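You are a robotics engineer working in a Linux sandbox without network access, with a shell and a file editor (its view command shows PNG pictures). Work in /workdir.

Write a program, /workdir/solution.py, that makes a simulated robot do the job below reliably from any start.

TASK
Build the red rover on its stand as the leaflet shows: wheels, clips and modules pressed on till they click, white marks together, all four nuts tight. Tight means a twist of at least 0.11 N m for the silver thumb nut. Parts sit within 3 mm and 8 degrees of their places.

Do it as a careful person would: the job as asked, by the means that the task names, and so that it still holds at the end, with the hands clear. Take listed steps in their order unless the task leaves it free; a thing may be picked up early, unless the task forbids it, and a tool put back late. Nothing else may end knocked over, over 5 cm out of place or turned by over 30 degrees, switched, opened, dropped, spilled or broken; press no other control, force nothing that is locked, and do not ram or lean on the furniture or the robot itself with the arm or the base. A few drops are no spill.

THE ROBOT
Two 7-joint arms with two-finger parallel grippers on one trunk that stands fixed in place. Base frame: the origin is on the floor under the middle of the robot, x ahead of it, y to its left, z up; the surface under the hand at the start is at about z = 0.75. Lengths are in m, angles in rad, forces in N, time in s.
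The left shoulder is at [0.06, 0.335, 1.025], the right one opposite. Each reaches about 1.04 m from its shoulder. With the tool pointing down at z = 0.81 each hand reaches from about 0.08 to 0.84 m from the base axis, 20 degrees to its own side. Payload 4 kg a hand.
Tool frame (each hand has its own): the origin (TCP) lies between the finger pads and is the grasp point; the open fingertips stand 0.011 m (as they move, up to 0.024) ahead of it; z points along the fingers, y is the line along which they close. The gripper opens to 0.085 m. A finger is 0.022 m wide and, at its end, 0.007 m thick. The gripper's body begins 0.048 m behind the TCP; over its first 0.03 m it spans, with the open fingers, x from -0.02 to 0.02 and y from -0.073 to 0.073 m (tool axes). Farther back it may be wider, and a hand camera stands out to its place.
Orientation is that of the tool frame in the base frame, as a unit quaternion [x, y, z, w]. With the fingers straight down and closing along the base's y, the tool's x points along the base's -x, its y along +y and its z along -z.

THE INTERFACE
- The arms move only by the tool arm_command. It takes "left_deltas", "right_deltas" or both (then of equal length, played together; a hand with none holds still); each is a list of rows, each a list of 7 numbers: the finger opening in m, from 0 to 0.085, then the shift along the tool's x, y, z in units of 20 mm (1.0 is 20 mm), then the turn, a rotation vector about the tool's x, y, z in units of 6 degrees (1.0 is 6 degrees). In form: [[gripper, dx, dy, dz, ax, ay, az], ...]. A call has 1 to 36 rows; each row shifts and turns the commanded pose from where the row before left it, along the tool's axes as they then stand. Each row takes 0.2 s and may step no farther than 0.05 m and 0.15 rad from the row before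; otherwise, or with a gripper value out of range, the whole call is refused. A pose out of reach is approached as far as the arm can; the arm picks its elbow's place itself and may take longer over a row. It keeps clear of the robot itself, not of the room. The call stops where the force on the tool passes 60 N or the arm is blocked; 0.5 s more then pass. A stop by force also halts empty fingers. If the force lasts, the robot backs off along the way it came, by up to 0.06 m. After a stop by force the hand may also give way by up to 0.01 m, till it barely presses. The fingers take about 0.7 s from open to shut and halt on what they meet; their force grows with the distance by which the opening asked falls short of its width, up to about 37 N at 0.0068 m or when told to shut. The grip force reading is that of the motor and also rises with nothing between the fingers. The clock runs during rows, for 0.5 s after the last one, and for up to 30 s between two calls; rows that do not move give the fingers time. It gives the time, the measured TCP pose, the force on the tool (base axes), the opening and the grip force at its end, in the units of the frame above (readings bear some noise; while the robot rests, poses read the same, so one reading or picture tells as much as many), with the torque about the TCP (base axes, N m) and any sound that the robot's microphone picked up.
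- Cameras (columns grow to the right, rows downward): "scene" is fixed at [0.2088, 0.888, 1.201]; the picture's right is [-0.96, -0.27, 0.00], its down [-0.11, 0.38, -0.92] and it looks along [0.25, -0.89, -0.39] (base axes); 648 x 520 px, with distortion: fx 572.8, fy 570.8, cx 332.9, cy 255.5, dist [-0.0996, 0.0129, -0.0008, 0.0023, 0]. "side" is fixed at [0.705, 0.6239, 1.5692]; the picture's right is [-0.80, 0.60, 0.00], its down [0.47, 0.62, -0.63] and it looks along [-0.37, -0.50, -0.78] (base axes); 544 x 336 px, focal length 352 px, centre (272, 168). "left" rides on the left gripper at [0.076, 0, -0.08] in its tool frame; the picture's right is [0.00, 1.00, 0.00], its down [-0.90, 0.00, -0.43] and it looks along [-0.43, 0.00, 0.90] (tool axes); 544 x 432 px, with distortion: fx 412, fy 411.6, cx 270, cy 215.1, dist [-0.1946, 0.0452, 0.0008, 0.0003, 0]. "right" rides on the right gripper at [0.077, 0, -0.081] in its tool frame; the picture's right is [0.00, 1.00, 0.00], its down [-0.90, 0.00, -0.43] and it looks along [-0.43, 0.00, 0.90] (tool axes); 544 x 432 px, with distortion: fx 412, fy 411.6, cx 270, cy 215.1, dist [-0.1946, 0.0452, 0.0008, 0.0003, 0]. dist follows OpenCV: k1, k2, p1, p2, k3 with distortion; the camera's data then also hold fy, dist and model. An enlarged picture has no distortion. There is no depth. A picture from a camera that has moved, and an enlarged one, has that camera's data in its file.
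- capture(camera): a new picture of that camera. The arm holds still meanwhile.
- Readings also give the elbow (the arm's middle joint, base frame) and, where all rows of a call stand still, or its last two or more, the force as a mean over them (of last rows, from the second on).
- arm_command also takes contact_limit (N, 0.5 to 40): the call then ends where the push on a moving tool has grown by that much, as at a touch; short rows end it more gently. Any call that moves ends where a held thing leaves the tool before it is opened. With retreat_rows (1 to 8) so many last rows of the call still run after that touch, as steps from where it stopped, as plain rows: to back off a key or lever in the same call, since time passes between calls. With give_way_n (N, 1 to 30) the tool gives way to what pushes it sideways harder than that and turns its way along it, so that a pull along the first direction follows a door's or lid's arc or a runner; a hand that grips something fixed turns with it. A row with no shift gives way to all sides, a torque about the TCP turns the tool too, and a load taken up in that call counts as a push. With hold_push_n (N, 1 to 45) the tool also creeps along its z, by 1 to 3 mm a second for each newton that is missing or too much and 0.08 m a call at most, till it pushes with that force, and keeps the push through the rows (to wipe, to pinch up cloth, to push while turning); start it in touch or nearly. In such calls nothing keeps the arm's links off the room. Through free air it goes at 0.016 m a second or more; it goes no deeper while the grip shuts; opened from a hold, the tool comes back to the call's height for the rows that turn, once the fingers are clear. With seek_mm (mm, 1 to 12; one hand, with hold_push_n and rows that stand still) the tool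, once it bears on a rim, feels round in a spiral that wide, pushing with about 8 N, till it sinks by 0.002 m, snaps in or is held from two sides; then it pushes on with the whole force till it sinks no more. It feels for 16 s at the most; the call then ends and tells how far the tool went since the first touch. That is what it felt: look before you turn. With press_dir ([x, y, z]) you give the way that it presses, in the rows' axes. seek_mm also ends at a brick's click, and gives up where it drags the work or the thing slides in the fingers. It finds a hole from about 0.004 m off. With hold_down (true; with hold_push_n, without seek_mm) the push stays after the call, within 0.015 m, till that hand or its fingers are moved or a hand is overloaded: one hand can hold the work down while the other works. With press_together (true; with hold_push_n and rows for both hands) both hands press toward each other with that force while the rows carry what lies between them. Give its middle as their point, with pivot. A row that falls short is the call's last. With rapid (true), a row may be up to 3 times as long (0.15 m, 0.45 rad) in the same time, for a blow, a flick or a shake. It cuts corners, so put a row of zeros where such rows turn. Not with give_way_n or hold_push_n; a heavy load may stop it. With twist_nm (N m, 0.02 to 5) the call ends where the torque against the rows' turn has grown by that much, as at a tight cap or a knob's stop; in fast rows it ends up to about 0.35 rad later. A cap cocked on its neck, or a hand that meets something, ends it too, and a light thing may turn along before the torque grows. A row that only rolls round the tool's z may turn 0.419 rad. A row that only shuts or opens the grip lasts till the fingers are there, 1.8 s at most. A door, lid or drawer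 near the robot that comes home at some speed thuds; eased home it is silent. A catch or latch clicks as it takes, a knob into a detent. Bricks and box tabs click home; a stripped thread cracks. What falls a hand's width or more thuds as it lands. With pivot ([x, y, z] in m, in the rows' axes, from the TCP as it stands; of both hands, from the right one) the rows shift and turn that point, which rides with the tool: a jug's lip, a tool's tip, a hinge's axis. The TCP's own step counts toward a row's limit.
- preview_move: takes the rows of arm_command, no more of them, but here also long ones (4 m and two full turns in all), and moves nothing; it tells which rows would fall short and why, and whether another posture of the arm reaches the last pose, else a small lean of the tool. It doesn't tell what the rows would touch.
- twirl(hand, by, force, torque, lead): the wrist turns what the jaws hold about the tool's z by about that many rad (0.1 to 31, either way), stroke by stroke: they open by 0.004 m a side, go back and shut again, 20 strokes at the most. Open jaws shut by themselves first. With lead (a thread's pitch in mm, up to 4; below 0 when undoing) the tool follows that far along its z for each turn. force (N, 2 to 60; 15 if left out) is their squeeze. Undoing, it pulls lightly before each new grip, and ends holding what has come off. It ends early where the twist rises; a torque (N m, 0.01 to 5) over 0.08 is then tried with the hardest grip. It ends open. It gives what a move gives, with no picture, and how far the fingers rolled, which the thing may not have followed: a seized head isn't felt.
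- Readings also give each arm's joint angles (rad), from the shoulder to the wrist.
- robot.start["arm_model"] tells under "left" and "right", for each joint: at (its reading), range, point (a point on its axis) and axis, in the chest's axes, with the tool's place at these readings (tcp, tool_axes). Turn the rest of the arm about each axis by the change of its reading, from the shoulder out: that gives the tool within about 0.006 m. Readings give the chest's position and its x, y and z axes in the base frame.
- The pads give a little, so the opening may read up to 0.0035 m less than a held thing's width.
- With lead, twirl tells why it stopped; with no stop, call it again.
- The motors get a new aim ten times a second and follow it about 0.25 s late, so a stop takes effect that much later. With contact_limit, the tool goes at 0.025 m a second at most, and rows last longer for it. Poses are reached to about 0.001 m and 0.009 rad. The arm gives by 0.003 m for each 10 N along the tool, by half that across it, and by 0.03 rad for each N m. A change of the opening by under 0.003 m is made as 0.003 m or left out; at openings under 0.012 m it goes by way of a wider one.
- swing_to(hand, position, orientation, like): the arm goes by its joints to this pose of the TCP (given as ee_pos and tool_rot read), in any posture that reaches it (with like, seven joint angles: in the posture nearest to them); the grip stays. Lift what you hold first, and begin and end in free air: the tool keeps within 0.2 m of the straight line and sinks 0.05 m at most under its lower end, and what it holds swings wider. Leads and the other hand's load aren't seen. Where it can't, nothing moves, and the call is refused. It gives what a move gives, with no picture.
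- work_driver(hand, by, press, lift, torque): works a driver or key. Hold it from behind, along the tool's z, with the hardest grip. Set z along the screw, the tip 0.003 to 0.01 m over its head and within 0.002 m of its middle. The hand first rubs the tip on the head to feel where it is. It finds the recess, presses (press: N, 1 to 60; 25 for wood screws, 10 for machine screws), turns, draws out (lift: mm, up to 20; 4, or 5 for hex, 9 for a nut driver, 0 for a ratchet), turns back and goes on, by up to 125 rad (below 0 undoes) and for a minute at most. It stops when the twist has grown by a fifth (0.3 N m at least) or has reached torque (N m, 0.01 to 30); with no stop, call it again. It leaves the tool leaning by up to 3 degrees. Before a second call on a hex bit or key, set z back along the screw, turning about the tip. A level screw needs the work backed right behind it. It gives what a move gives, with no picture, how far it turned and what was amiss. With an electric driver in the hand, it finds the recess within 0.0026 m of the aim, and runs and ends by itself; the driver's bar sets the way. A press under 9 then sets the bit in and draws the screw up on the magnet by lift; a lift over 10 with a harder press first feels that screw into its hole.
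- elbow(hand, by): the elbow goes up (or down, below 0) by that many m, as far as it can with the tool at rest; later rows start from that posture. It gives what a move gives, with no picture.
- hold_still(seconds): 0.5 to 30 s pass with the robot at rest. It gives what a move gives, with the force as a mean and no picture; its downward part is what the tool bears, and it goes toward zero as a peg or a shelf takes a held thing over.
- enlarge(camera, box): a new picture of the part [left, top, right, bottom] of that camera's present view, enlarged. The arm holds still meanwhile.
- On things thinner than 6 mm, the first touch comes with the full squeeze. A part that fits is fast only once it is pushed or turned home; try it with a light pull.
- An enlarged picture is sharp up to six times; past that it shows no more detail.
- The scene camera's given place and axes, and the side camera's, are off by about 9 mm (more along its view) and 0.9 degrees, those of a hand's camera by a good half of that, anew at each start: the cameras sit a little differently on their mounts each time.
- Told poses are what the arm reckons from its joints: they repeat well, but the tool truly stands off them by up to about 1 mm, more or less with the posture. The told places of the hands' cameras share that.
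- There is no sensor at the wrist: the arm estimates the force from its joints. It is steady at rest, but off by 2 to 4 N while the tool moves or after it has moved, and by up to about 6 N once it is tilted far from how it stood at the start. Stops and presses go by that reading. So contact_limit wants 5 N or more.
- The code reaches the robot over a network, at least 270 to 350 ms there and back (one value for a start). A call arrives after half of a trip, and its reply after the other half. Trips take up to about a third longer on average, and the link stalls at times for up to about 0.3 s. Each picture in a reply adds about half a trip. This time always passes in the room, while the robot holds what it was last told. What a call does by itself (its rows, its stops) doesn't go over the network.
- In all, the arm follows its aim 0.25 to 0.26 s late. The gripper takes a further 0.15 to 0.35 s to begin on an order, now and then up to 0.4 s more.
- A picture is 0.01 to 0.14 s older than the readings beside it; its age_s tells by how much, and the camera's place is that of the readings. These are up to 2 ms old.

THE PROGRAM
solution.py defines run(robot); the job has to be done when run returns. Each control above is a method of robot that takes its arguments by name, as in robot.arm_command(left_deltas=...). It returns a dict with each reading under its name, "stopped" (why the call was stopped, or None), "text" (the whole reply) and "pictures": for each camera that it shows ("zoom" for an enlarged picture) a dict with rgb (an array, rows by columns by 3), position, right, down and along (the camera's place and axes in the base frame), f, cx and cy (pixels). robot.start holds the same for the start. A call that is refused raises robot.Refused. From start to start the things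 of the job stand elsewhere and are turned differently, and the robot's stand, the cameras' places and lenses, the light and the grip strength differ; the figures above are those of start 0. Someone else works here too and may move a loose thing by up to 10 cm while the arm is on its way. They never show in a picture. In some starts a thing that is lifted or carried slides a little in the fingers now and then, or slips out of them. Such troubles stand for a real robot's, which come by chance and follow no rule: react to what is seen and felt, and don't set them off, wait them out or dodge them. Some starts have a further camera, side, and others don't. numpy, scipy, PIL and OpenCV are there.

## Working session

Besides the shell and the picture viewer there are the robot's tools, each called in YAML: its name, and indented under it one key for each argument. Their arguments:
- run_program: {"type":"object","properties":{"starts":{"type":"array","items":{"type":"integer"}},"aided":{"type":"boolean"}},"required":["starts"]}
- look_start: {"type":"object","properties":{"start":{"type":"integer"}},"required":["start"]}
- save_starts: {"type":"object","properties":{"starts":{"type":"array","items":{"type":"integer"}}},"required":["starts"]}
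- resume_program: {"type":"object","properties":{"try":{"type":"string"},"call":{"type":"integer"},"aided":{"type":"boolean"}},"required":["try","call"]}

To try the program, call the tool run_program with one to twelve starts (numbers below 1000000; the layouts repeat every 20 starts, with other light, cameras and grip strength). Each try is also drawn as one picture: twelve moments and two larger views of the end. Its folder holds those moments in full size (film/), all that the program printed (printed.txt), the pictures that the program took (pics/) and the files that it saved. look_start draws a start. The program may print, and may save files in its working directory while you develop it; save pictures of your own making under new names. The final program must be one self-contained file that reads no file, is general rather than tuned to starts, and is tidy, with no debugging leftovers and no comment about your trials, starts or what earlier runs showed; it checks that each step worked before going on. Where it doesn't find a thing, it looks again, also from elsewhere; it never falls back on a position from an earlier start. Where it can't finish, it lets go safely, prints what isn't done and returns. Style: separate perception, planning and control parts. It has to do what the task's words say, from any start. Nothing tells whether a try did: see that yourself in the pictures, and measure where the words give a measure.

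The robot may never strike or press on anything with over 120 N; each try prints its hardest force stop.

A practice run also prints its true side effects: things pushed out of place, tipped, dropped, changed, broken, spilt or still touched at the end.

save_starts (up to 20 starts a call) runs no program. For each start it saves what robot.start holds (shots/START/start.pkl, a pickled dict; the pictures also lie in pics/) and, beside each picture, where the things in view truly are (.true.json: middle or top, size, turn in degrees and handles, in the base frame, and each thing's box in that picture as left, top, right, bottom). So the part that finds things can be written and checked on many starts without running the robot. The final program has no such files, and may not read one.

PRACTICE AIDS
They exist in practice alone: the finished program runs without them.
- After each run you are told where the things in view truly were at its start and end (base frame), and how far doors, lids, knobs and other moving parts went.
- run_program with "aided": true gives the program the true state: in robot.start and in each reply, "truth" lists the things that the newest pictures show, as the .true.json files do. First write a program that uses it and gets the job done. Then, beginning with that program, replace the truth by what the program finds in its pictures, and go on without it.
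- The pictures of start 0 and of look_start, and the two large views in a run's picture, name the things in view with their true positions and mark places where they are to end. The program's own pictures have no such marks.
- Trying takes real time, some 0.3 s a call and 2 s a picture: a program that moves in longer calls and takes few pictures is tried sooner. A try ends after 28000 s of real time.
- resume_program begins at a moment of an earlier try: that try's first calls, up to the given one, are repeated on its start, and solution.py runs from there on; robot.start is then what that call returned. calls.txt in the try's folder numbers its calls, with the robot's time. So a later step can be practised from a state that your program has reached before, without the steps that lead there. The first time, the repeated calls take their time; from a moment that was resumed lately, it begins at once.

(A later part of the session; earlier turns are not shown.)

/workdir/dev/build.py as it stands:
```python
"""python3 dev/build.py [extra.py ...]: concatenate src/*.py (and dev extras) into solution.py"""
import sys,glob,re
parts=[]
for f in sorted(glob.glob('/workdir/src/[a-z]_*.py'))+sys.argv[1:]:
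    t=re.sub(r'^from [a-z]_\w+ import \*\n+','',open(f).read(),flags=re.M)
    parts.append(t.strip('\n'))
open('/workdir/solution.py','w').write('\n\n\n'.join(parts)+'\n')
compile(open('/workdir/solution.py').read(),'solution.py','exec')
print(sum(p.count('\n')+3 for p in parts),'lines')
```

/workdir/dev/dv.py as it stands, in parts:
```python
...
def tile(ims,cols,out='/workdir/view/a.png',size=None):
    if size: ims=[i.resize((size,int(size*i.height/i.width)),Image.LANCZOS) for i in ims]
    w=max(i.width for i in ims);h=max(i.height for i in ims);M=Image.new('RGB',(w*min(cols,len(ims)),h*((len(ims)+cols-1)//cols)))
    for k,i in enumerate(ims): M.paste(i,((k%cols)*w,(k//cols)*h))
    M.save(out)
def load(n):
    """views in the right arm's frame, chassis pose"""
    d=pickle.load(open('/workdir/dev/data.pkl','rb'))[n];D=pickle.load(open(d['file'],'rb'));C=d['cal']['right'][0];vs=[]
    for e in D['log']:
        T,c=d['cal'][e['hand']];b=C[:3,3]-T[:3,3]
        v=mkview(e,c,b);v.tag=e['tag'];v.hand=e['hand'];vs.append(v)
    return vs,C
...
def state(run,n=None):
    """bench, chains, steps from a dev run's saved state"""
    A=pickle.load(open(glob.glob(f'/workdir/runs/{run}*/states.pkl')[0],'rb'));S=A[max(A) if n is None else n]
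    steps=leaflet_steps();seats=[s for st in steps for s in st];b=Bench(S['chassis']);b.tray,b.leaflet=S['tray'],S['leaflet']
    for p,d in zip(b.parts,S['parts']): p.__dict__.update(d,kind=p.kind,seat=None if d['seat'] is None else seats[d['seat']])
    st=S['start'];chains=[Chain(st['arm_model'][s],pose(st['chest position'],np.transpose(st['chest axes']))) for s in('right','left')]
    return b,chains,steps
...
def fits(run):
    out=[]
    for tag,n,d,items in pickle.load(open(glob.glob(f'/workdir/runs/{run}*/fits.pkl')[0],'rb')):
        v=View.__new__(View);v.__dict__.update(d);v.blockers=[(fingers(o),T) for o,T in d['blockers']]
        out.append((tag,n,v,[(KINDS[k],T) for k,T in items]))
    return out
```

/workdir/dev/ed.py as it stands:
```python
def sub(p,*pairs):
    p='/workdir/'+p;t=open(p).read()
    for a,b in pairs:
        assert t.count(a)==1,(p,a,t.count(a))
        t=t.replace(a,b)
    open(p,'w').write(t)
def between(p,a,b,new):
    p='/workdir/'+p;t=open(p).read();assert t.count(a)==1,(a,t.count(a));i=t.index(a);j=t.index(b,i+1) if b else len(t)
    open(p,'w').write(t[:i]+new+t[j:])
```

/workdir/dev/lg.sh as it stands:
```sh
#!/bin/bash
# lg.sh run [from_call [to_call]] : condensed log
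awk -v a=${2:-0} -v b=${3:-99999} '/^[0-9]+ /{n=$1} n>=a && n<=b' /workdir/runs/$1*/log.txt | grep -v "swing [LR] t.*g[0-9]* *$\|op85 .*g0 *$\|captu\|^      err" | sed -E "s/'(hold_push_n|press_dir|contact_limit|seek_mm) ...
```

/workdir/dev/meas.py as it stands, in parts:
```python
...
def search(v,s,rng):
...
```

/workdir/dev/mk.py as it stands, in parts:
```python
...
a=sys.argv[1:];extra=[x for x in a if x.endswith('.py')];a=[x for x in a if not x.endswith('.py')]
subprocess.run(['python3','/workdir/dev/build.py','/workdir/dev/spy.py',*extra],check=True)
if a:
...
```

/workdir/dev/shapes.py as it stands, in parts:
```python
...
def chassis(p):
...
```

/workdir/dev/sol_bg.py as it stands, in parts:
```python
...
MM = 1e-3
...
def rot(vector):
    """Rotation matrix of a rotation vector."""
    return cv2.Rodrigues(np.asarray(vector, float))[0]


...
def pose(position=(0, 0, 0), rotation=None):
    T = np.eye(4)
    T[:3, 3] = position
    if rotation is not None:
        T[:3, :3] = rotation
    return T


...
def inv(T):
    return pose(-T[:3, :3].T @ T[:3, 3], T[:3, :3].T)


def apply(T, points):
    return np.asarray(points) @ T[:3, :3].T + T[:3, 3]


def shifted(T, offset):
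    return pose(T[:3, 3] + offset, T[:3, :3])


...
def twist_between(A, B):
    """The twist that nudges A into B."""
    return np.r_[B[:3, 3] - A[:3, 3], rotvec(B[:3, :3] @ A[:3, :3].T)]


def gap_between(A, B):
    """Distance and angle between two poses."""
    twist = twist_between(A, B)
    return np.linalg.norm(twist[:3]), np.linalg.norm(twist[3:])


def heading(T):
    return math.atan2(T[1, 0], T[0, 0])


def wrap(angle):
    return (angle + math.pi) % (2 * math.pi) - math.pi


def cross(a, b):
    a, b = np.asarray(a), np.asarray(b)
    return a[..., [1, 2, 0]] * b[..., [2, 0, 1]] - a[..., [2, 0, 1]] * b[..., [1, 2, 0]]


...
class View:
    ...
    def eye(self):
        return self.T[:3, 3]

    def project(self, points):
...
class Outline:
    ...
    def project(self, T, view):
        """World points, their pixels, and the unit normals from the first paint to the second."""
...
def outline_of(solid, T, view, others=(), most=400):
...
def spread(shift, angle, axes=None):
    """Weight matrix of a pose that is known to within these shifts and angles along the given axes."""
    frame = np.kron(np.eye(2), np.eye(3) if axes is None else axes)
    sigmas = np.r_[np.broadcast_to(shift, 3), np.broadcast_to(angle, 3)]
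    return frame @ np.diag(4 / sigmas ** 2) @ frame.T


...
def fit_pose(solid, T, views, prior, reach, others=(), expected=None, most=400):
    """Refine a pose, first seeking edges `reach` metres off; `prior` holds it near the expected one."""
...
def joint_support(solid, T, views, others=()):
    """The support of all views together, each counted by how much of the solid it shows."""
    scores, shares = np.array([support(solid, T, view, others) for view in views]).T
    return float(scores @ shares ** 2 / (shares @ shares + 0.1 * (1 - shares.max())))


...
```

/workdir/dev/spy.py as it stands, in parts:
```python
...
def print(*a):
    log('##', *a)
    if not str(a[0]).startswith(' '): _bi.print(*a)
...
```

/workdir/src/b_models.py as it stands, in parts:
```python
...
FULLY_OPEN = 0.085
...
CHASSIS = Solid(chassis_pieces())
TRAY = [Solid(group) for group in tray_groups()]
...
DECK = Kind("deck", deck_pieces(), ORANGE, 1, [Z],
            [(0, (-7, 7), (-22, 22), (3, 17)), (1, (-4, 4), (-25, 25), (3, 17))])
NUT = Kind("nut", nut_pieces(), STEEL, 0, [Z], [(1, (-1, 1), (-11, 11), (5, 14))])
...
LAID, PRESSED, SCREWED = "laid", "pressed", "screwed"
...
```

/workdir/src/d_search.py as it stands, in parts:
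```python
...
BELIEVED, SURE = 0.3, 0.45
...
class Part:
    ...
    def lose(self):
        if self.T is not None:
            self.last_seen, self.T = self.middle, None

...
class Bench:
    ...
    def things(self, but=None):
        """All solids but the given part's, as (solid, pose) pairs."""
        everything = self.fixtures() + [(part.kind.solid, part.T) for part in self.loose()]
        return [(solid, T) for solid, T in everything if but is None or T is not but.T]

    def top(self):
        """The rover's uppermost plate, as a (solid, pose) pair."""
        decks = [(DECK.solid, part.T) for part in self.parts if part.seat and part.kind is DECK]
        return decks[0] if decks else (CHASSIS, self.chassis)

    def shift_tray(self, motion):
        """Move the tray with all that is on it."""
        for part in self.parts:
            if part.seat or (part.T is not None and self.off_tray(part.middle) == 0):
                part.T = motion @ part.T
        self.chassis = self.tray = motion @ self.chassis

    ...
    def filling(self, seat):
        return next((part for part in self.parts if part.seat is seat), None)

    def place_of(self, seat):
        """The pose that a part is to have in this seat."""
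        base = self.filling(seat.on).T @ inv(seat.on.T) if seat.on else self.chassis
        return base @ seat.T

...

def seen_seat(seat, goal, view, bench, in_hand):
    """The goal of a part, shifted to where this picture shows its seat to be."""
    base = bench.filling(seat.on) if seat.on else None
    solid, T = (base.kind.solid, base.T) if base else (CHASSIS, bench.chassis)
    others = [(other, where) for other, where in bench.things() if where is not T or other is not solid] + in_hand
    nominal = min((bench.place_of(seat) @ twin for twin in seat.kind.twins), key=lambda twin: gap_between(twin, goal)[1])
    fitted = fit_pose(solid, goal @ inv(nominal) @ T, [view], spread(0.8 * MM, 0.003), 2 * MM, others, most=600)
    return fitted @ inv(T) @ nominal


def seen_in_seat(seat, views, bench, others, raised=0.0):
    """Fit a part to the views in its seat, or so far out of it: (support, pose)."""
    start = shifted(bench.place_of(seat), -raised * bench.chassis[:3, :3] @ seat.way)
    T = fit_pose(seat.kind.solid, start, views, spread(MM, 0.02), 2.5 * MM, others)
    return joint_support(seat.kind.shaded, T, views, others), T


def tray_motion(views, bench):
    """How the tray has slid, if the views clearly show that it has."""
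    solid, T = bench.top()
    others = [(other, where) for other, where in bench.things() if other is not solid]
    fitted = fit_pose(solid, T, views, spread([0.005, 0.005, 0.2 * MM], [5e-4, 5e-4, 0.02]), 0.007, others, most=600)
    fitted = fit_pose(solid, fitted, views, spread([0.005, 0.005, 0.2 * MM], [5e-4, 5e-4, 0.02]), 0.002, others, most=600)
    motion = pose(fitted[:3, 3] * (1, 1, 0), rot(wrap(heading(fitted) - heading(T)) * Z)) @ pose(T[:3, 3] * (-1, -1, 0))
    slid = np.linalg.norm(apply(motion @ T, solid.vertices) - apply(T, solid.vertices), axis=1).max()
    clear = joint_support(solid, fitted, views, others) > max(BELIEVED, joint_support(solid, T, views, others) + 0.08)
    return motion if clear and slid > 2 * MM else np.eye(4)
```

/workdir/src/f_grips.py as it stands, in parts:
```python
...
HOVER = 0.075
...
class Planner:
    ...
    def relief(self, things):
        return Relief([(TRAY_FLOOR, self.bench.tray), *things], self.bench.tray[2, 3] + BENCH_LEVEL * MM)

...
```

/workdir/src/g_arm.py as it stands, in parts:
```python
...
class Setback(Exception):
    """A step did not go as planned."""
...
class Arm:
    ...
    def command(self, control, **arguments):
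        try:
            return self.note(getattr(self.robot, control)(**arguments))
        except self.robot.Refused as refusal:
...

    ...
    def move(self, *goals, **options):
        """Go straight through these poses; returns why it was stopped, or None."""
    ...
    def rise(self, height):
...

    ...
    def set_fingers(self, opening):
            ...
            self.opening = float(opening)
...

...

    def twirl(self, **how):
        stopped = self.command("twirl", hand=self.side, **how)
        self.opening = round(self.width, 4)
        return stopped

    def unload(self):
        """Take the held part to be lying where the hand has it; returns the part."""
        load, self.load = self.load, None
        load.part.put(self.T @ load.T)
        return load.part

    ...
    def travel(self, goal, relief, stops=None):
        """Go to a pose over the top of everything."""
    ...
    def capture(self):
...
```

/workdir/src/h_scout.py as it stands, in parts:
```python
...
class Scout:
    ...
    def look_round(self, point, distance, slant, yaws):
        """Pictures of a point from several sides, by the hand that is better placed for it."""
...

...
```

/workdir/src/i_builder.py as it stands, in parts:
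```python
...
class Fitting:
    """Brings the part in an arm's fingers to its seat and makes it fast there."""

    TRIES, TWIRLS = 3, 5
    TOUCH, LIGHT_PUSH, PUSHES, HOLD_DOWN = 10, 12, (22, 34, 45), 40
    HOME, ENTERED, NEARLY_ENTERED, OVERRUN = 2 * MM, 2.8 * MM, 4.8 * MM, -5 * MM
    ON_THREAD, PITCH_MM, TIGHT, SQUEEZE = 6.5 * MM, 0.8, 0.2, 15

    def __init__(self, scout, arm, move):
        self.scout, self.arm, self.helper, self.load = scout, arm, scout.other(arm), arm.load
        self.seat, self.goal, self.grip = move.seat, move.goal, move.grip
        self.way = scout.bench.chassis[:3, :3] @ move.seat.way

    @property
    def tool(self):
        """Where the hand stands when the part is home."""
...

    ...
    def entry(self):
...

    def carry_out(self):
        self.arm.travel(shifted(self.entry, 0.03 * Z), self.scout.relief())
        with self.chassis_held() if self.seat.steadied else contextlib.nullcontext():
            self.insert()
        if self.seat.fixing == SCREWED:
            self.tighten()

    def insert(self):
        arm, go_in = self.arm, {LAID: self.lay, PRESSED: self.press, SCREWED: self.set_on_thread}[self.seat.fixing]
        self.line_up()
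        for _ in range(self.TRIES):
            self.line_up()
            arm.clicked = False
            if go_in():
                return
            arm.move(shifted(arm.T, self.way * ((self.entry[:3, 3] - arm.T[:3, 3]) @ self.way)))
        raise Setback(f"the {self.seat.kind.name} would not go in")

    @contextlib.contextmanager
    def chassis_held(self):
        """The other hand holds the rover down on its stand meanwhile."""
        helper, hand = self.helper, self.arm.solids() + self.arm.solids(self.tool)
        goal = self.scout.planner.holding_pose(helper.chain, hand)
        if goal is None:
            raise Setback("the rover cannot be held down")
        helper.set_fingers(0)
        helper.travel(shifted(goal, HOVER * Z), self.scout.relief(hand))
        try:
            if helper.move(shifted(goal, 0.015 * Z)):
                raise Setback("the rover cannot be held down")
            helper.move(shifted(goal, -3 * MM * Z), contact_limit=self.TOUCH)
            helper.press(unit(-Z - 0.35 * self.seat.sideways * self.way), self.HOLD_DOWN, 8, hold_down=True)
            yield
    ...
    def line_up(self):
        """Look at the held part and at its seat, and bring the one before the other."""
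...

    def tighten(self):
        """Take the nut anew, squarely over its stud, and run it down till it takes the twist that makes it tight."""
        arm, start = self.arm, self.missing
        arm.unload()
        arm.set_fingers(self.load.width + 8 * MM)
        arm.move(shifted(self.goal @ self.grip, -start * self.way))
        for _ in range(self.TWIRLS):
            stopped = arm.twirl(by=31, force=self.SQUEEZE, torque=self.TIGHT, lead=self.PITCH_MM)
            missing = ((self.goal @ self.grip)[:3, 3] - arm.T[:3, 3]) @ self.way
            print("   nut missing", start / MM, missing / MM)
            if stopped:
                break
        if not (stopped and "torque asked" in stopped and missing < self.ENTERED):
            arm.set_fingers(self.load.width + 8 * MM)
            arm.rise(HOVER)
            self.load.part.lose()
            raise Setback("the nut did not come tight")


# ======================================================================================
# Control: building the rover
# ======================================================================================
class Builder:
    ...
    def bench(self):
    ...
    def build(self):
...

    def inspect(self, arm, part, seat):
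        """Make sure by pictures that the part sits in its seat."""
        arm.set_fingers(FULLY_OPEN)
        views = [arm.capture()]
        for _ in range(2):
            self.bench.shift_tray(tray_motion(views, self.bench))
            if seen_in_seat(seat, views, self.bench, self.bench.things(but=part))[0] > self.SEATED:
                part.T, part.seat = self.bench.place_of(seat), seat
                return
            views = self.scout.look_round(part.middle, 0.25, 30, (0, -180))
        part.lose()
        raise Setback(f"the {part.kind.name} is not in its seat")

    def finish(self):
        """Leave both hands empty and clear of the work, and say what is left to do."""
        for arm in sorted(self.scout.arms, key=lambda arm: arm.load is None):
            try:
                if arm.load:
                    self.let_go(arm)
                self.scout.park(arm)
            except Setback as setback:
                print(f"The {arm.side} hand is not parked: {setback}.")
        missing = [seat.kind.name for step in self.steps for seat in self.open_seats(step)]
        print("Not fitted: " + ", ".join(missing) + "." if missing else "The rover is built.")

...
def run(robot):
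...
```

```bash
cd /workdir; W=330 dev/lg.sh 019 513 | grep -v "^ File\|^ *[~^]" | head -120
```

```text
 sight nut 0.51 [ 1.7 0.1 -0. -0. 0. -4.3]
518 L x1 op34 d[0. 0. 0.] t1604 p[495.2 358.2 861.2] F[ 0.3 -3.5 -2.4] w34.4 g0 
519 L x1 op34 d[ 0.3 1.7 25.4] t1605 p[497.3 358.3 835.3] F[ 0.2 -4.1 -1.6] w34.4 g0 
520 L x2 op34 d[ 0.1 -0.7 49.5] t1608 p[496.1 358.4 786.1] F[-0.3 -3.4 -1.3] w34.4 g0 {contact_limit: 8.0} 
521 L x1 op0 d[0. 0. 0.] t1609 p[495.9 358.4 786.1] F[-0.2 -3.7 -0.7] w22.0 g37 
522 L x1 op0 d[ 0. -0. -15.] t1610 p[496.2 358.9 801.4] F[ 1. -3.3 -1.9] w22.0 g37 
 holder z [-3.2 3.2 -8.9] x [ 8.5 5.2 -1.2] gap 57
524 R x1 op0 d[0. 0. 0.] t1624 p[ 299.9 -549.5 1100.2] F[ 0.2 -0.5 -0.6] w0.0 g28 
526 R x2 op0 d[ 7.2 25.9 52.8] t1629 p[520. -38.2 863.3] F[ 0.1 0.3 -0.2] w0.0 g28 
527 R x1 op0 d[ 1.8 8.6 16.6] t1631 p[519.7 -39.1 851.1] F[-0.3 -0.6 1.7] w0.0 g29 {contact_limit: 10.0} stopped in row 1: TOUCH 
528 R x8 op0 d[0. 0. 0.] t1634 p[520.3 -38.8 850.3] F[-11.7 -8.9 39.5] w0.0 g29 {hold_push_n: 40.0, , 'hold_down': 1.0} 
 held nut 0.50 tool axes [-0.4 -0. -0.3 -0.6 1.6 0.1]
 seat [ 0.1 0.4 -0.1 -0. -0.1 -0.5]
531 L x2 op0 d[-0.9 0.5 30.8] t1638 p[374.1 18.6 869.8] F[ 0.6 -4.3 -2. ] w22.0 g37 
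 held nut 0.56 tool axes [-0. -0. -0.1 -0.4 -5.6 -0. ]
 seat [-0. 0.1 -0.1 -0. -0.1 -0.1]
534 L x1 op0 d[ 1.1 -0.2 0.1] t1641 p[372.5 18.2 868.8] F[ 0.8 -4.6 -2.5] w22.0 g36 
535 L x1 op0 d[-0.3 0.2 12.8] t1642 p[373.1 18.6 866.5] F[ 0.8 -3.4 -2.5] w22.0 g38 {contact_limit: 10.0} stopped in row 1: TOUCH 
536 L x3 op0 d[0. 0. 0.] t1650 p[375.3 18.5 862.3] F[ 0.2 -3.3 -2.9] w22.0 g37 {hold_push_n: 12.0, , seek_mm: 3.0} stopped in row 3: SANK the left went: [0.0014, 0.0, -0.0027]
 FIT nut True missing 5.3 off [2.6 0.2 5.3]
540 R x2 op0 d[ -8. -33.6 -66.6] t1655 p[520.6 -39.1 926.1] F[-0.7 -0.7 -0.1] w0.0 g29 
542 L x1 op30 d[0. 0. 0.] t1661 p[375.3 18.6 862.1] F[ 0.6 -3.3 -2.6] w30.0 g0 
543 L x1 op30 d[ 2.3 -0.2 -0.3] t1662 p[372.6 17.9 863.1] F[ 1.3 -3.2 -0.9] w30.0 g0 
544 twirl L t1722 p[375.7 19.1 861.8] F[ 0.6 -3. -1.8] w33.5 g0 {'by': 31.0, 'force': 15.0, 'torque': 0.2, 'lead': 0.8} fingers rolled: 13.963 / strokes: 5
## nut missing 5.329277145193522 4.745066680490578
545 twirl L t1793 p[375.9 18.9 860.4] F[ 0.6 -3.2 -1.8] w32.8 g0 {'by': 31.0, 'force': 15.0, 'torque': 0.2, 'lead': 0.8} fingers rolled: 15.708 / strokes: 6
## nut missing 5.329277145193522 3.3451316862260603
546 twirl L t1845 p[375.4 18.6 860.4] F[ 1. -3.6 -1. ] w33.2 g0 {'by': 31.0, 'force': 15.0, 'torque': 0.2, 'lead': 0.8} the twist at the wrist rose to the torque asked for fingers rolled: 8.308 / strokes: 5 / stopped: the twist at the wrist rose to the torque asked for
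## nut missing 5.329277145193522 3.344953782265668
547 L x1 op30 d[0. 0. 0.] t1846 p[375.4 18.6 860.4] F[ 0.9 -3.6 -1.1] w30.4 g0 
548 L x2 op30 d[ 0.4 0.6 -75. ] t1848 p[375.6 18.6 935.4] F[-0.2 -3.2 -1.6] w30.4 g0 
## Trying again: the nut did not come tight.
 inspect nut 0.39 [ 1.1 0.5 0.2 -3. 6. 0. ]
 inspect nut 0.13 [-0.1 0. -0.1 0. -0.2 0. ]
=== nut seat [ 86. -48. 46.] R cost 0.9 w22 open[34. 31.] 0>0 from [375.2 17.6 826.4] to [374.1 17.1 826.2] (0s)
 sight nut 0.55 [ 0.6 0.1 0.3 -18.1 12.9 0.9]
564 R x1 op34 d[0. 0. 0.] t1895 p[375.7 17.6 932.8] F[ 0. -1.2 0.2] w34.4 g0 
565 R x1 op34 d[ 1. 0.8 24.5] t1896 p[376.2 18.8 908.6] F[0.2 0. 0.7] w34.4 g0 
566 R x2 op34 d[ 0.5 1.2 50.3] t1899 p[376.1 18.1 857.7] F[ 1.1 -0.9 1.4] w34.4 g0 {contact_limit: 8.0} 
567 R x1 op0 d[0. 0. 0.] t1900 p[376.3 18.1 858.2] F[ 0.5 -1.1 3. ] w21.6 g37 
568 R x1 op0 d[ -0.5 -0.6 -30. ] t1902 p[375.8 18.7 888.6] F[ 0.7 1.4 -6.1] w21.2 g37 
 holder z [-3.2 -3.2 -8.9] x [ 8.5 -5.2 -1.2] gap 57
570 L x1 op0 d[0. 0. 0.] t1910 p[ 298.5 550.8 1099.5] F[ 0.9 -3.5 -0.6] w0.0 g30 
572 L x2 op0 d[ 6.8 -26.7 53.3] t1915 p[519.2 -22.2 861.6] F[ 2. -3.6 -1.9] w0.0 g30 
573 L x1 op0 d[ 1.8 -7.3 15.9] t1916 p[518. -22.1 844.1] F[ 1.4 -4.3 -1.9] w0.0 g30 {contact_limit: 10.0} 
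574 L x8 op0 d[0. 0. 0.] t1919 p[519.9 -22.8 838.4] F[-6.5 3.2 39.5] w0.0 g30 {hold_push_n: 40.0, , 'hold_down': 1.0} 
 held nut 0.26 tool axes [ 0.2 -0. 0.2 0.1 -4.6 -0.1]
 seat [ 0.2 0.4 0. -0.1 -0. -0.3]
577 R x2 op0 d[-0.8 1.1 29.2] t1922 p[371.3 22.2 878.9] F[-5.8 -0.4 8.7] w21.2 g37 heard: pop, pop
 held nut 0.55 tool axes [ 3.5 -0. -1.4 0.9 235.7 -0.1]
 seat [-0. 0.1 -0. -0. 0. -0.1]
580 R x2 op0 d[ 0.9 -4.5 9.6] t1926 p[368.9 21.8 875.1] F[-9.4 2.2 18.7] w21.2 g37 
581 R x1 op0 d[ 2.2 -4.3 19.5] t1928 p[370.5 21.4 873.4] F[ 3.3 -1.1 -2.3] w21.2 g37 {contact_limit: 10.0} stopped in row 1: TOUCH 
582 R x3 op0 d[0. 0. 0.] t1945 p[371.5 18.6 873.3] F[-0.3 1.2 3.7] w21.2 g37 {hold_push_n: 12.0, , seek_mm: 3.0} the right went: [0.0008, -0.0028, -0.0001]
 FIT nut False missing 16.7 off [ 0.4 0.9 16.7]
585 R x1 op0 d[ 1. -0. 4.2] t1948 p[371.6 18.6 873.2] F[ 1.4 -0.7 5. ] w21.2 g37 
 held nut 0.40 tool axes [ -0.5 -0. -0.2 0.1 144.2 -0. ]
 seat [ 0. -0. -0. 0.1 -0.1 -0. ]
588 R x2 op0 d[ 6.4 -1.1 3.8] t1952 p[367.1 17.5 870.8] F[ 2.8 -4.7 10.7] w21.2 g37 
589 R x1 op0 d[ 6.5 -0.1 15. ] t1954 p[367.8 18.4 871.6] F[ 5.1 -0.4 -1.4] w21.2 g37 {contact_limit: 10.0} stopped in row 1: TOUCH 
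590 R x3 op0 d[0. 0. 0.] t1971 p[368.3 18.6 872. ] F[3. 1.3 1. ] w21.2 g37 {hold_push_n: 12.0, , seek_mm: 3.0} the right went: [0.0005, 0.0002, 0.0005]
 FIT nut False missing 17.6 off [ 2.5 1.6 17.6]
593 R x1 op0 d[1.9 0.1 4.8] t1974 p[368.9 19. 872.8] F[2.1 0.1 4. ] w21.2 g37 
 held nut 0.34 tool axes [-0.1 -0. 0.5 -0.2 89.5 0. ]
 seat [-0.1 0.2 -0.2 0.1 -0.2 -0.3]
596 R x1 op0 d[ 6.9 -1.6 3.2] t1978 p[365.2 17.4 870.3] F[ 4.2 -2.8 12.1] w21.2 g37 
597 R x1 op0 d[ 8.9 0.2 14. ] t1979 p[366.4 18.1 871.1] F[ 4.5 1. -1.6] w21.2 g36 {contact_limit: 10.0} stopped in row 1: TOUCH 
598 R x3 op0 d[0. 0. 0.] t1996 p[366.5 19.2 872.1] F[ 8.8 -3.3 2.2] w21.2 g36 {hold_push_n: 12.0, , seek_mm: 3.0} the right went: [0.0003, 0.001, 0.0009]
 FIT nut False missing 18.0 off [ 3.6 1.8 18. ]
601 R x1 op0 d[2.6 0. 4.9] t2000 p[367.1 19.7 872.6] F[1.2 0.3 5.1] w21.2 g37 
603 L x2 op0 d[ -8.3 33.5 -66.6] t2003 p[520. -22.6 912.8] F[ 0.9 -3.9 -2.9] w0.0 g30 
606 R x1 op0 d[ -7.1 0. -13.2] t2010 p[366.4 20.4 881.4] F[ 0.1 -0.1 -6.5] w21.2 g37 
 held nut 0.18 tool axes [ 0.1 -0.2 0.1 -1.8 -5.7 1. ]
610 R x1 op0 d[ 9.3 0.8 18.2] t2018 p[376.9 29.6 875.7] F[-1. 1.9 -1.2] w22.8 g37 
611 R x1 op0 d[ 9.1 0.1 18.8] t2019 p[377. 30. 874.] F[ 0.3 1.1 -1.8] w22.8 g37 {contact_limit: 8.0} stopped in row 1: TOUCH 
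612 R x1 op34 d[0. 0. 0.] t2021 p[377.2 28.8 873.4] F[-0.4 0.4 -0.1] w34.4 g0 
613 R x2 op34 d[-34.6 -1.7 -66.5] t2022 p[376.6 28.5 949.5] F[ 1.3 -1.3 -2.4] w34.4 g0 
## Trying again: the nut would not go in.
=== nut seat [86. 48. 46.] L cost 1.9 w22 open[34. 31.] 0>0 from [360.8 294.7 754.8] to [374.1 -78.9 826.2] (0s)
 sight nut 0.46 [ 0.5 0.3 0. -0. 0. 0.8]
619 L x1 op34 d[0. 0. 0.] t2037 p[359.7 295.6 861. ] F[ 1.5 -2. -2.3] w34.0 g0 
620 L x1 op34 d[ 0.3 0.2 25.2] t2038 p[359.1 295.3 835.6] F[ 0.5 -3.5 -1.2] w34.0 g0 
621 L x2 op34 d[ 1. 0.4 49.8] t2041 p[360.2 295.8 785.8] F[ 0.6 -2.3 -2.1] w34.0 g0 {contact_limit: 8.0} 
622 L x1 op0 d[0. 0. 0.] t2043 p[360.4 295.8 786.1] F[ 0.7 -2.4 -2.1] w21.2 g37 
623 L x3 op0 d[ -0.2 0.6 -100. ] t2044 p[360.3 295.5 886.3] F[ 1.5 -4.8 -2. ] w21.2 g36 
 holder z [-3.2 3.2 -8.9] x [ 8.5 5.2 -1.2] gap 58
625 R x1 op0 d[0. 0. 0.] t2055 p[ 300.3 -550.3 1100.2] F[ 0.9 -0.2 -1.5] w0.0 g26 
627 R x2 op0 d[ 6.7 26.4 53.9] t2060 p[519.3 -39. 862.1] F[ 0.7 -1.1 -0.1] w0.0 g27 
628 R x1 op0 d[ 2.7 7.7 15.5] t2062 p[520.1 -37.9 844.9] F[ 1.3 -1.2 -0.5] w0.0 g27 {contact_limit: 10.0} 
629 R x8 op0 d[0. 0. 0.] t2064 p[519.3 -37.1 834.7] F[-9.5 -8.2 40.6] w0.0 g26 {hold_push_n: 40.0, , 'hold_down': 1.0} 
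 held nut 0.50 tool axes [ 0.1 0. 0. 0.4 -8.9 0.1]
 seat [-0.1 0.1 0. 0. 0. -0.2]
632 L x2 op0 d[-1.1 -0. 30.2] t2068 p[373.3 -76.5 875.1] F[ 1.5 -2.2 7.4] w21.2 g36 
 held nut 0.52 tool axes [ 0. 0. -0. 1.1 -2. 0.1]
 seat [-0. -0.1 -0. 0. -0.1 0.1]
635 L x1 op0 d[ 2.3 -1.9 3.1] t2071 p[375.4 -76.7 872.8] F[6.4 0.8 9.3] w21.2 g37 
636 L x1 op0 d[ 2.4 -1.7 16.4] t2072 p[377.3 -76.8 869.3] F[ 2.3 -4.2 -2.1] w21.2 g37 {contact_limit: 10.0} stopped in row 1: TOUCH 
637 L x3 op0 d[0. 0. 0.] t2084 p[382.4 -84.1 867.8] F[5.6 1.5 5.2] w21.2 g37 {hold_push_n: 12.0, , seek_mm: 3.0} the left went: [0.0053, -0.0062, -0.0015]
639 L x1 op0 d[ 0.2 -0. 11.7] t2087 p[382.4 -83.8 868. ] F[ 1.1 -4.2 -2.7] w21.2 g37 {contact_limit: 10.0} stopped in row 1: TOUCH 
640 L x3 op0 d[0. 0. 0.] t2105 p[381.7 -89.9 867.6] F[ 2.5 -3.9 4.3] w21.2 g37 {hold_push_n: 12.0, , seek_mm: 3.0} the left went: [-0.0014, -0.0052, 0.0]
 FIT nut False missing 10.3 off [ 9. -11.4 10.3]
643 L x1 op0 d[-0. 0. -2.1] t2108 p[381.6 -89.7 869.4] F[ 2. -3.8 -1.8] w21.2 g37 
 held nut 0.41 tool axes [ -0.5 -0.1 -0.1 -0.6 109.9 0.1]
 seat [ 0. -0.1 0. 0.1 0. 0.1]
646 L x1 op0 d[12.4 11.9 0. ] t2111 p[374.5 -79.6 871.8] F[ 9. -7.1 -2.3] w21.2 g37 
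647 L x1 op0 d[ 7.2 1.5 15. ] t2113 p[374.4 -78.4 870.2] F[ 1.2 -3.9 -2.3] w21.2 g37 {contact_limit: 10.0} stopped in row 1: TOUCH 
648 L x3 op0 d[0. 0. 0.] t2126 p[378.8 -87.1 868.1] F[5.4 0.1 6. ] w21.2 g37 {hold_push_n: 12.0, , seek_mm: 3.0} the left went: [0.0043, -0.0084, -0.0016]
650 L x1 op0 d[ 1.5 -0. 11.9] t2129 p[378.3 -87.3 867.7] F[ 1.4 -3.9 -1.3] w21.2 g37 {contact_limit: 10.0} stopped in row 1: TOUCH 
651 L x3 op0 d[0. 0. 0.] t2146 p[377.7 -91.6 866.4] F[ 5.1 -4.1 6. ] w21.2 g38 {hold_push_n: 12.0, , seek_mm: 3.0} the left went: [-0.0006, -0.0042, -0.0013]
 FIT nut False missing 10.1 off [ 8. -13.6 10.1]
654 L x1 op0 d[-0.3 -0. -2.3] t2150 p[377.6 -91.4 869.6] F[ 1.8 -3.1 -1.6] w21.2 g37 
 held nut 0.43 tool axes [ 0.2 -0.1 0.6 -0.8 138.3 0.3]
 seat [-0. -0. -0. 0.1 0. 0. ]
657 L x1 op0 d[12.6 13.3 -1.7] t2153 p[368.1 -83.9 870.9] F[ 7.9 -12.4 -1.9] w21.2 g37 
658 L x1 op0 d[ 7. 5.9 13.7] t2155 p[366.7 -83.7 871.3] F[ 1.4 -5.5 -1.3] w21.2 g37 {contact_limit: 10.0} stopped in row 1: TOUCH 
659 L x3 op0 d[0. 0. 0.] t2172 p[372.1 -85.7 868.2] F[ 0. -6.6 5.5] w21.2 g37 {hold_push_n: 12.0, , seek_mm: 3.0} the left went: [0.0048, -0.0017, -0.0027]
661 L x1 op0 d[ 3.2 0.2 12.2] t2175 p[372.4 -85.8 868.3] F[ 1. -6.1 -2.1] w21.2 g37 {contact_limit: 10.0} stopped in row 1: TOUCH 
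662 L x3 op0 d[0. 0. 0.] t2185 p[377. -78.7 866.7] F[ 1.5 -2.5 11.2] w21.2 g37 {hold_push_n: 12.0, , seek_mm: 3.0} the left went: [0.0048, 0.007, -0.001]
664 L x1 op0 d[ 2.9 0.2 10.8] t2188 p[377.1 -78.4 867.1] F[ 1.3 -3. -0.1] w21.2 g37 {contact_limit: 10.0} stopped in row 1: TOUCH 
665 L x3 op0 d[0. 0. 0.] t2205 p[379. -76.4 866.7] F[-1.4 -3. 7.3] w21.2 g37 {hold_push_n: 12.0, , seek_mm: 3.0} the left went: [0.0017, 0.0022, -0.0004]
```

View /workdir/runs/019_start0/film.png

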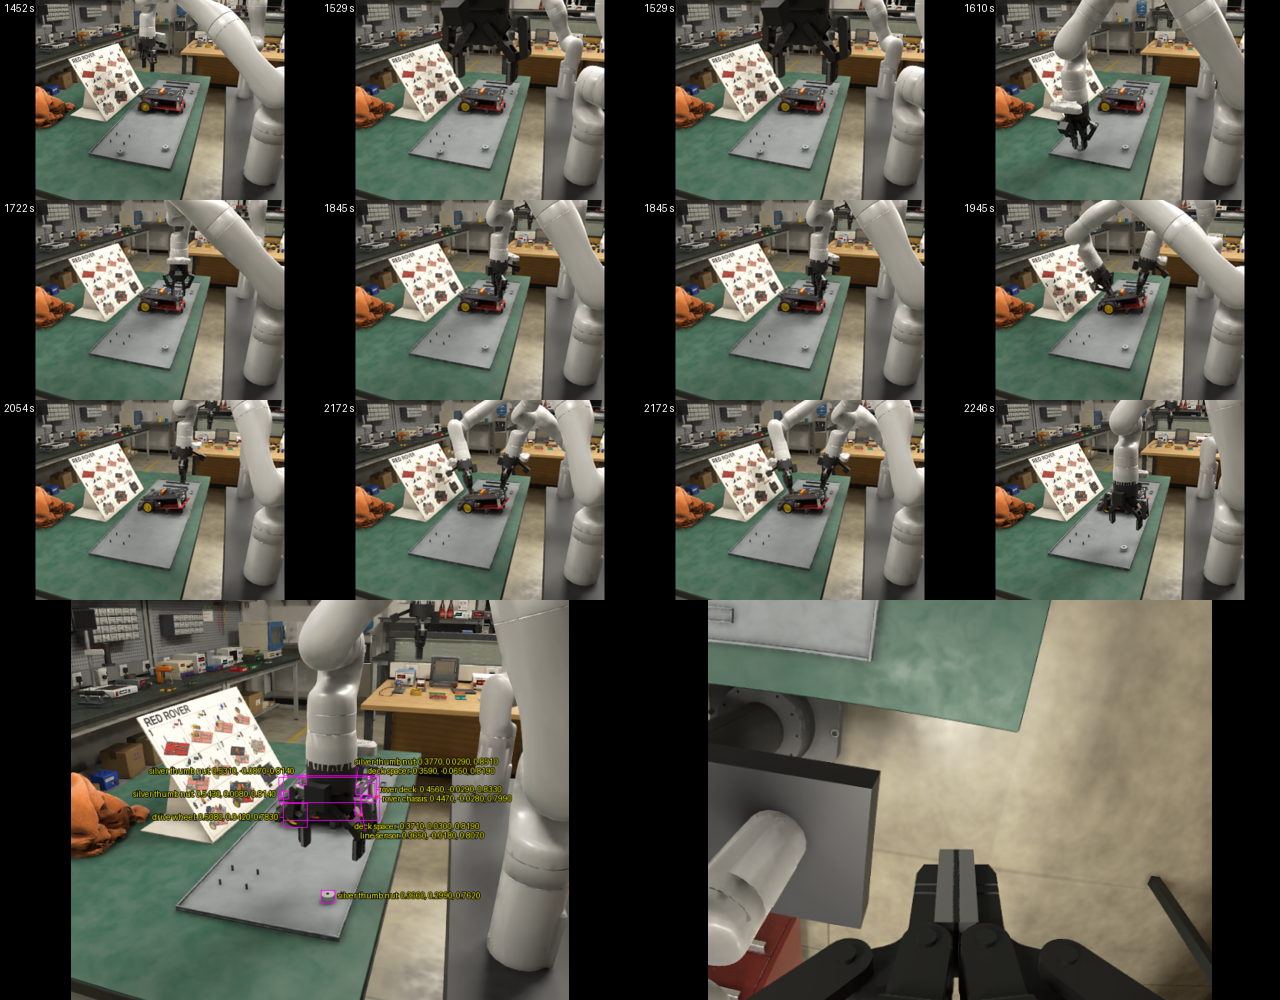

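```bash
cd /workdir/dev; export OMP_NUM_THREADS=1
python3 - <<'E'
from ed import *
between('src/i_builder.py','    def carry_out','    @contextlib','''    def carry_out(self):
        """A part that was taken up on its seat may be fast there, so it is not lifted off first."""
        aside = np.linalg.norm(cross(self.tool[:3, 3] - self.arm.T[:3, 3], self.way))
        begun = aside < 4 * MM and self.missing < self.seat.depth + MM
        if not begun:
            self.arm.travel(shifted(self.entry, 0.03 * Z), self.scout.relief())
        if not (begun and self.seat.fixing == SCREWED):
            with self.chassis_held() if self.seat.steadied else contextlib.nullcontext():
                self.insert(begun)
        if self.seat.fixing == SCREWED:
            self.tighten()

    def insert(self, begun):
        arm, go_in = self.arm, {LAID: self.lay, PRESSED: self.press, SCREWED: self.set_on_thread}[self.seat.fixing]
        arm.clicked = False
        if begun and (go_in() or abs(self.missing) < MM):
            return
        for attempt in range(self.TRIES):
            if begun or attempt:
                self.draw_back()
            else:
                self.line_up()
            self.line_up()
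            if go_in():
                return
        self.draw_back()
        raise Setback(f"the {self.seat.kind.name} would not go in")

    def draw_back(self):
        self.arm.move(shifted(self.arm.T, self.way * ((self.entry[:3, 3] - self.arm.T[:3, 3]) @ self.way)))

''')
between('src/i_builder.py','    def tighten','# =====','''    def tighten(self):
        """Take the nut anew, squarely over its stud, and run it down till it takes the twist that makes it tight."""
        arm, square, rolled, resisted = self.arm, shifted(self.goal @ self.grip, -1.5 * MM * self.way), 0.0, 0
        arm.unload()
        arm.set_fingers(self.load.width + 8 * MM)
        while rolled < 2 * self.RUN_DOWN:
            upright = Rotation.align_vectors([square[:3, 2]], [arm.T[:3, 2]])[0].as_matrix() @ arm.T[:3, :3]
            arm.move(pose(square[:3, 3], upright))
            stopped, angle = arm.twirl(by=31, force=self.SQUEEZE, torque=self.TIGHT, lead=self.PITCH_MM)
            rolled, resisted = rolled + max(angle, 1), resisted + 1 if stopped and "torque asked" in stopped else 0
            if resisted > (rolled < self.RUN_DOWN):
                return
            if arm.width < self.load.width:
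                break
        arm.set_fingers(self.load.width + 8 * MM)
        arm.rise(HOVER)
        self.load.part.lose()
        raise Setback("the nut did not come tight")


''')
sub('src/i_builder.py',
("    TRIES, TWIRLS = 3, 5\n","    TRIES = 3\n"),
("ON_THREAD, PITCH_MM, TIGHT, SQUEEZE = 6.5 * MM, 0.8, 0.2, 15","ON_THREAD, PITCH_MM, RUN_DOWN, TIGHT, SQUEEZE = 6.5 * MM, 0.8, 30, 0.2, 15"))
between('src/i_builder.py','    def inspect','    def finish','''    def inspect(self, arm, part, seat):
        """Make sure by pictures that the part sits in its seat; one that has clicked or come tight is fast there."""
        arm.set_fingers(FULLY_OPEN)
        seen = self.shown_seated(part, seat, [arm.capture()]) or self.shown_seated(
            part, seat, self.scout.look_round(part.middle, 0.25, 30, (0, -180)))
        if not seen and seat.fixing == LAID:
            part.lose()
            raise Setback(f"the {part.kind.name} is not in its seat")
        if not seen:
            print(f"The {part.kind.name} is fast, but the pictures do not show it well.")
        part.T, part.seat = self.bench.place_of(seat), seat

    def shown_seated(self, part, seat, views):
        if not views:
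            return False
        self.bench.shift_tray(tray_motion(views, self.bench))
        return seen_in_seat(seat, views, self.bench, self.bench.things(but=part))[0] > self.SEATED

''')
between('src/g_arm.py','    def twirl','    def unload','''    def twirl(self, **how):
        """Turn what is between the fingers; returns why that ended, or None, and how far they have rolled."""
        stopped = self.command("twirl", hand=self.side, **how)
        self.opening = min(self.width, FULLY_OPEN)
        rolled = re.search(r"fingers rolled: *(-?[\\d.]+)", self.reply["text"])
        return stopped, float(rolled[1]) if rolled else 0.0

''')
between('src/d_search.py','def seen_seat',None,'''def seen_in_seat(seat, views, bench, others, raised=0.0):
    """Fit a part to the views in its seat, or so far out of it: (support, pose)."""
    start = shifted(bench.place_of(seat), -raised * bench.chassis[:3, :3] @ seat.way)
    T = fit_pose(seat.kind.solid, start, views, spread(MM, 0.02), 2.5 * MM, others)
    return joint_support(seat.kind.shaded, T, views, others), T


def slide_of(solid, T, views, others):
    """The level motion by which a solid has left T, if the views clearly show one."""
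    fitted, prior = T, spread([0.005, 0.005, 0.2 * MM], [5e-4, 5e-4, 0.02])
    for reach in (7 * MM, 2 * MM):
        fitted = fit_pose(solid, fitted, views, prior, reach, others, most=600)
    motion = pose(fitted[:3, 3] * (1, 1, 0), rot(wrap(heading(fitted) - heading(T)) * Z)) @ pose(T[:3, 3] * (-1, -1, 0))
    slid = np.linalg.norm(apply(motion @ T, solid.vertices) - apply(T, solid.vertices), axis=1).max()
    clear = joint_support(solid, fitted, views, others) > max(BELIEVED, joint_support(solid, T, views, others) + 0.08)
    return motion if clear and slid > 2 * MM else np.eye(4)


def tray_motion(views, bench):
    solid, T = bench.top()
    return slide_of(solid, T, views, [(other, where) for other, where in bench.things() if other is not solid])


def seen_seat(seat, goal, view, bench, in_hand):
    """The goal of a part, shifted to where this picture shows its seat to be."""
    def all_but(T):
        return [(solid, where) for solid, where in bench.things() if where is not T or solid in TRAY] + in_hand

    nominal = min((bench.place_of(seat) @ twin for twin in seat.kind.twins), key=lambda twin: gap_between(twin, goal)[1])
    motion = goal @ inv(nominal)
    solid, T = bench.top()
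    motion = slide_of(solid, motion @ T, [view], all_but(T)) @ motion
    base = bench.filling(seat.on) if seat.on else None
    solid, T = (base.kind.solid, base.T) if base else (CHASSIS, bench.chassis)
    return fit_pose(solid, motion @ T, [view], spread(0.8 * MM, 0.003), 2 * MM, all_but(T), most=600) @ inv(T) @ nominal
''')
import subprocess;subprocess.run(['python3','/workdir/dev/build.py'])
from dv import *
ims=[]
for run,st,ns,k in(('019',513,(530,533),2),('017',420,(433,436),0),('017',445,(456,459),1)):
  b,ch,steps=state(run,st);seat=steps[6][k];goal=b.place_of(seat)
  for tag,n,v,items in fits(run):
    if tag=='held' and st<n<st+22:
        g=seen_seat(seat,goal,v,b,[(NUT.solid,items[1][1])]);print(n,twist_between(b.place_of(seat),g)*1e3);goal=g
        C=g@inv(seat.T);others=[(DECK.solid,C@steps[5][0].T),(NUT.solid,items[1][1])]
        im=Image.fromarray(v.rgb).resize((816,648),Image.BICUBIC);d=ImageDraw.Draw(im)
        for p in (v.project(apply(C,outline_of(CHASSIS,C,v,others,most=1500).points))+.5)*1.5: d.point(tuple(p),fill=(255,0,255))
        ims.append(im)
tile(ims[:4],2)
E
```

```text
2325 linesTraceback (most recent call last):
  File "<stdin>", line 125, in <module>
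  File "/workdir/dev/dv.py", line 44, in state
    A=pickle.load(open(glob.glob(f'/workdir/runs/{run}*/states.pkl')[0],'rb'));S=A[max(A) if n is None else n]
                                                                                 ~^^^^^^^^^^^^^^^^^^^^^^^^^^^^
KeyError: 513
```

View /workdir/view/a.png

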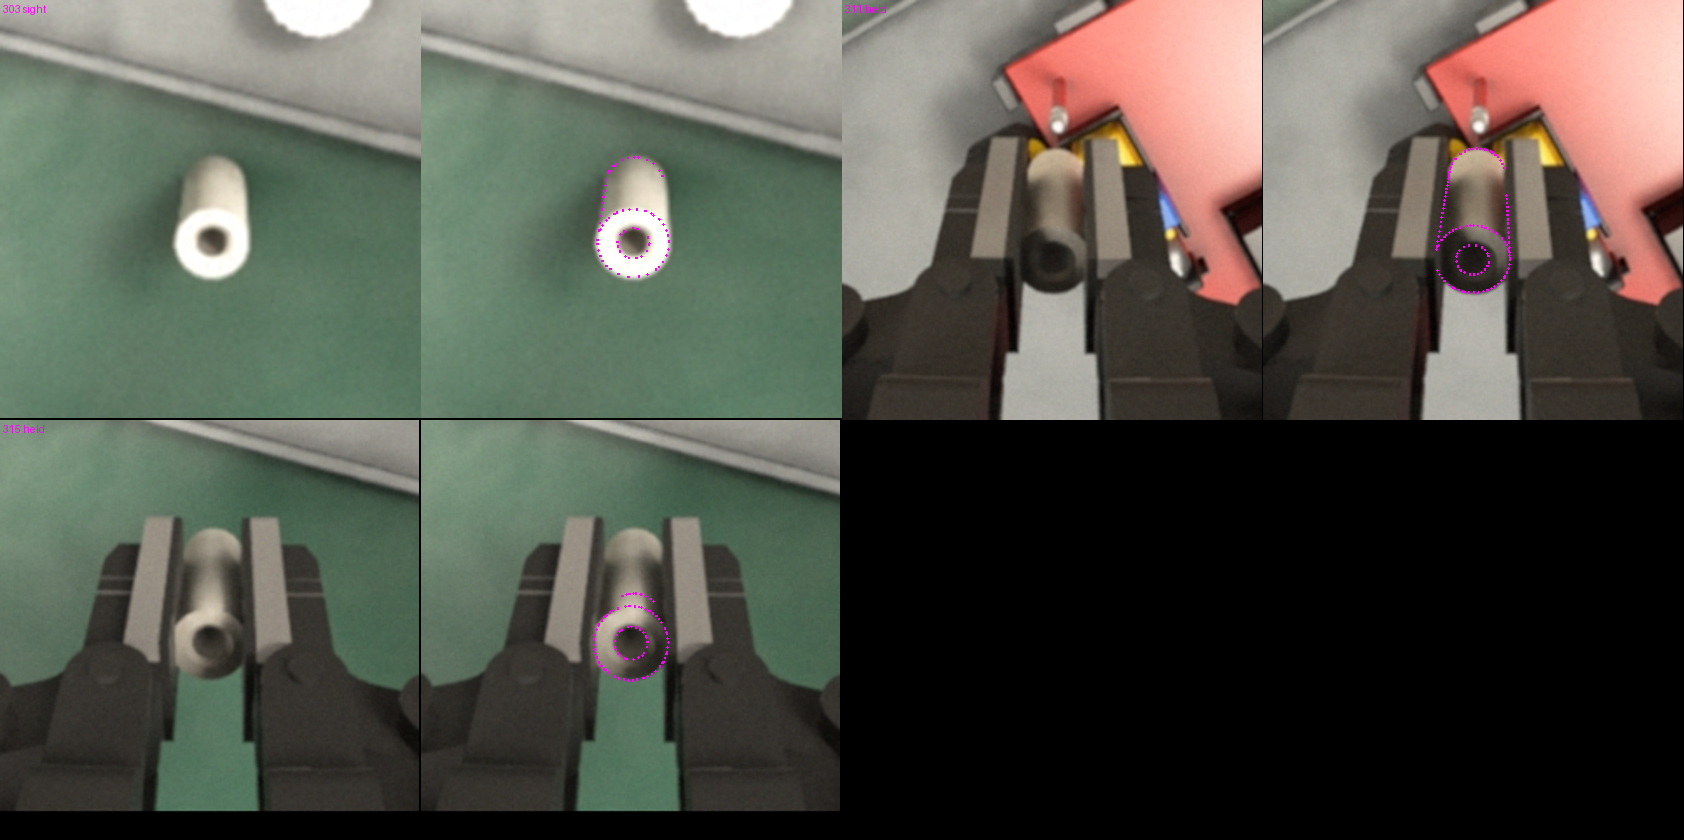

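```bash
cd /workdir/dev; export OMP_NUM_THREADS=1; cat > t21.py <<'E'
from dv import *
ims=[]
for run,st,k in(('019',514,2),('017',420,0),('017',445,1)):
  b,ch,steps=state(run,st);seat=steps[6][k];goal=b.place_of(seat)
  for tag,n,v,items in fits(run):
    if tag=='held' and st<n<st+22:
        g=seen_seat(seat,goal,v,b,[(NUT.solid,items[1][1])]);print(n,twist_between(b.place_of(seat),g)*1e3);goal=g
        C=g@inv(seat.T);others=[(DECK.solid,C@steps[5][0].T),(NUT.solid,items[1][1])]
        im=Image.fromarray(v.rgb).resize((816,648),Image.BICUBIC);d=ImageDraw.Draw(im)
        for p in (v.project(apply(C,outline_of(CHASSIS,C,v,others,most=1500).points))+.5)*1.5: d.point(tuple(p),fill=(255,0,255))
        ims.append(im)
tile(ims[:4],2)
E
python3 t21.py
```

```text
530 [ 3.166  0.674 -0.126 -0.    -0.284 -1.647]
533 [ 3.526  0.718 -0.224  0.072 -0.378  4.897]
433 [-0.082 -0.11   0.111  0.12  -0.125 -0.071]
436 [-0.101 -0.095  0.24  -0.007 -0.306 -0.196]
456 [ 0.814  1.035  0.036  0.078  0.003 -4.238]
459 [ 0.814  1.035  0.036  0.078  0.003 -4.238]
```

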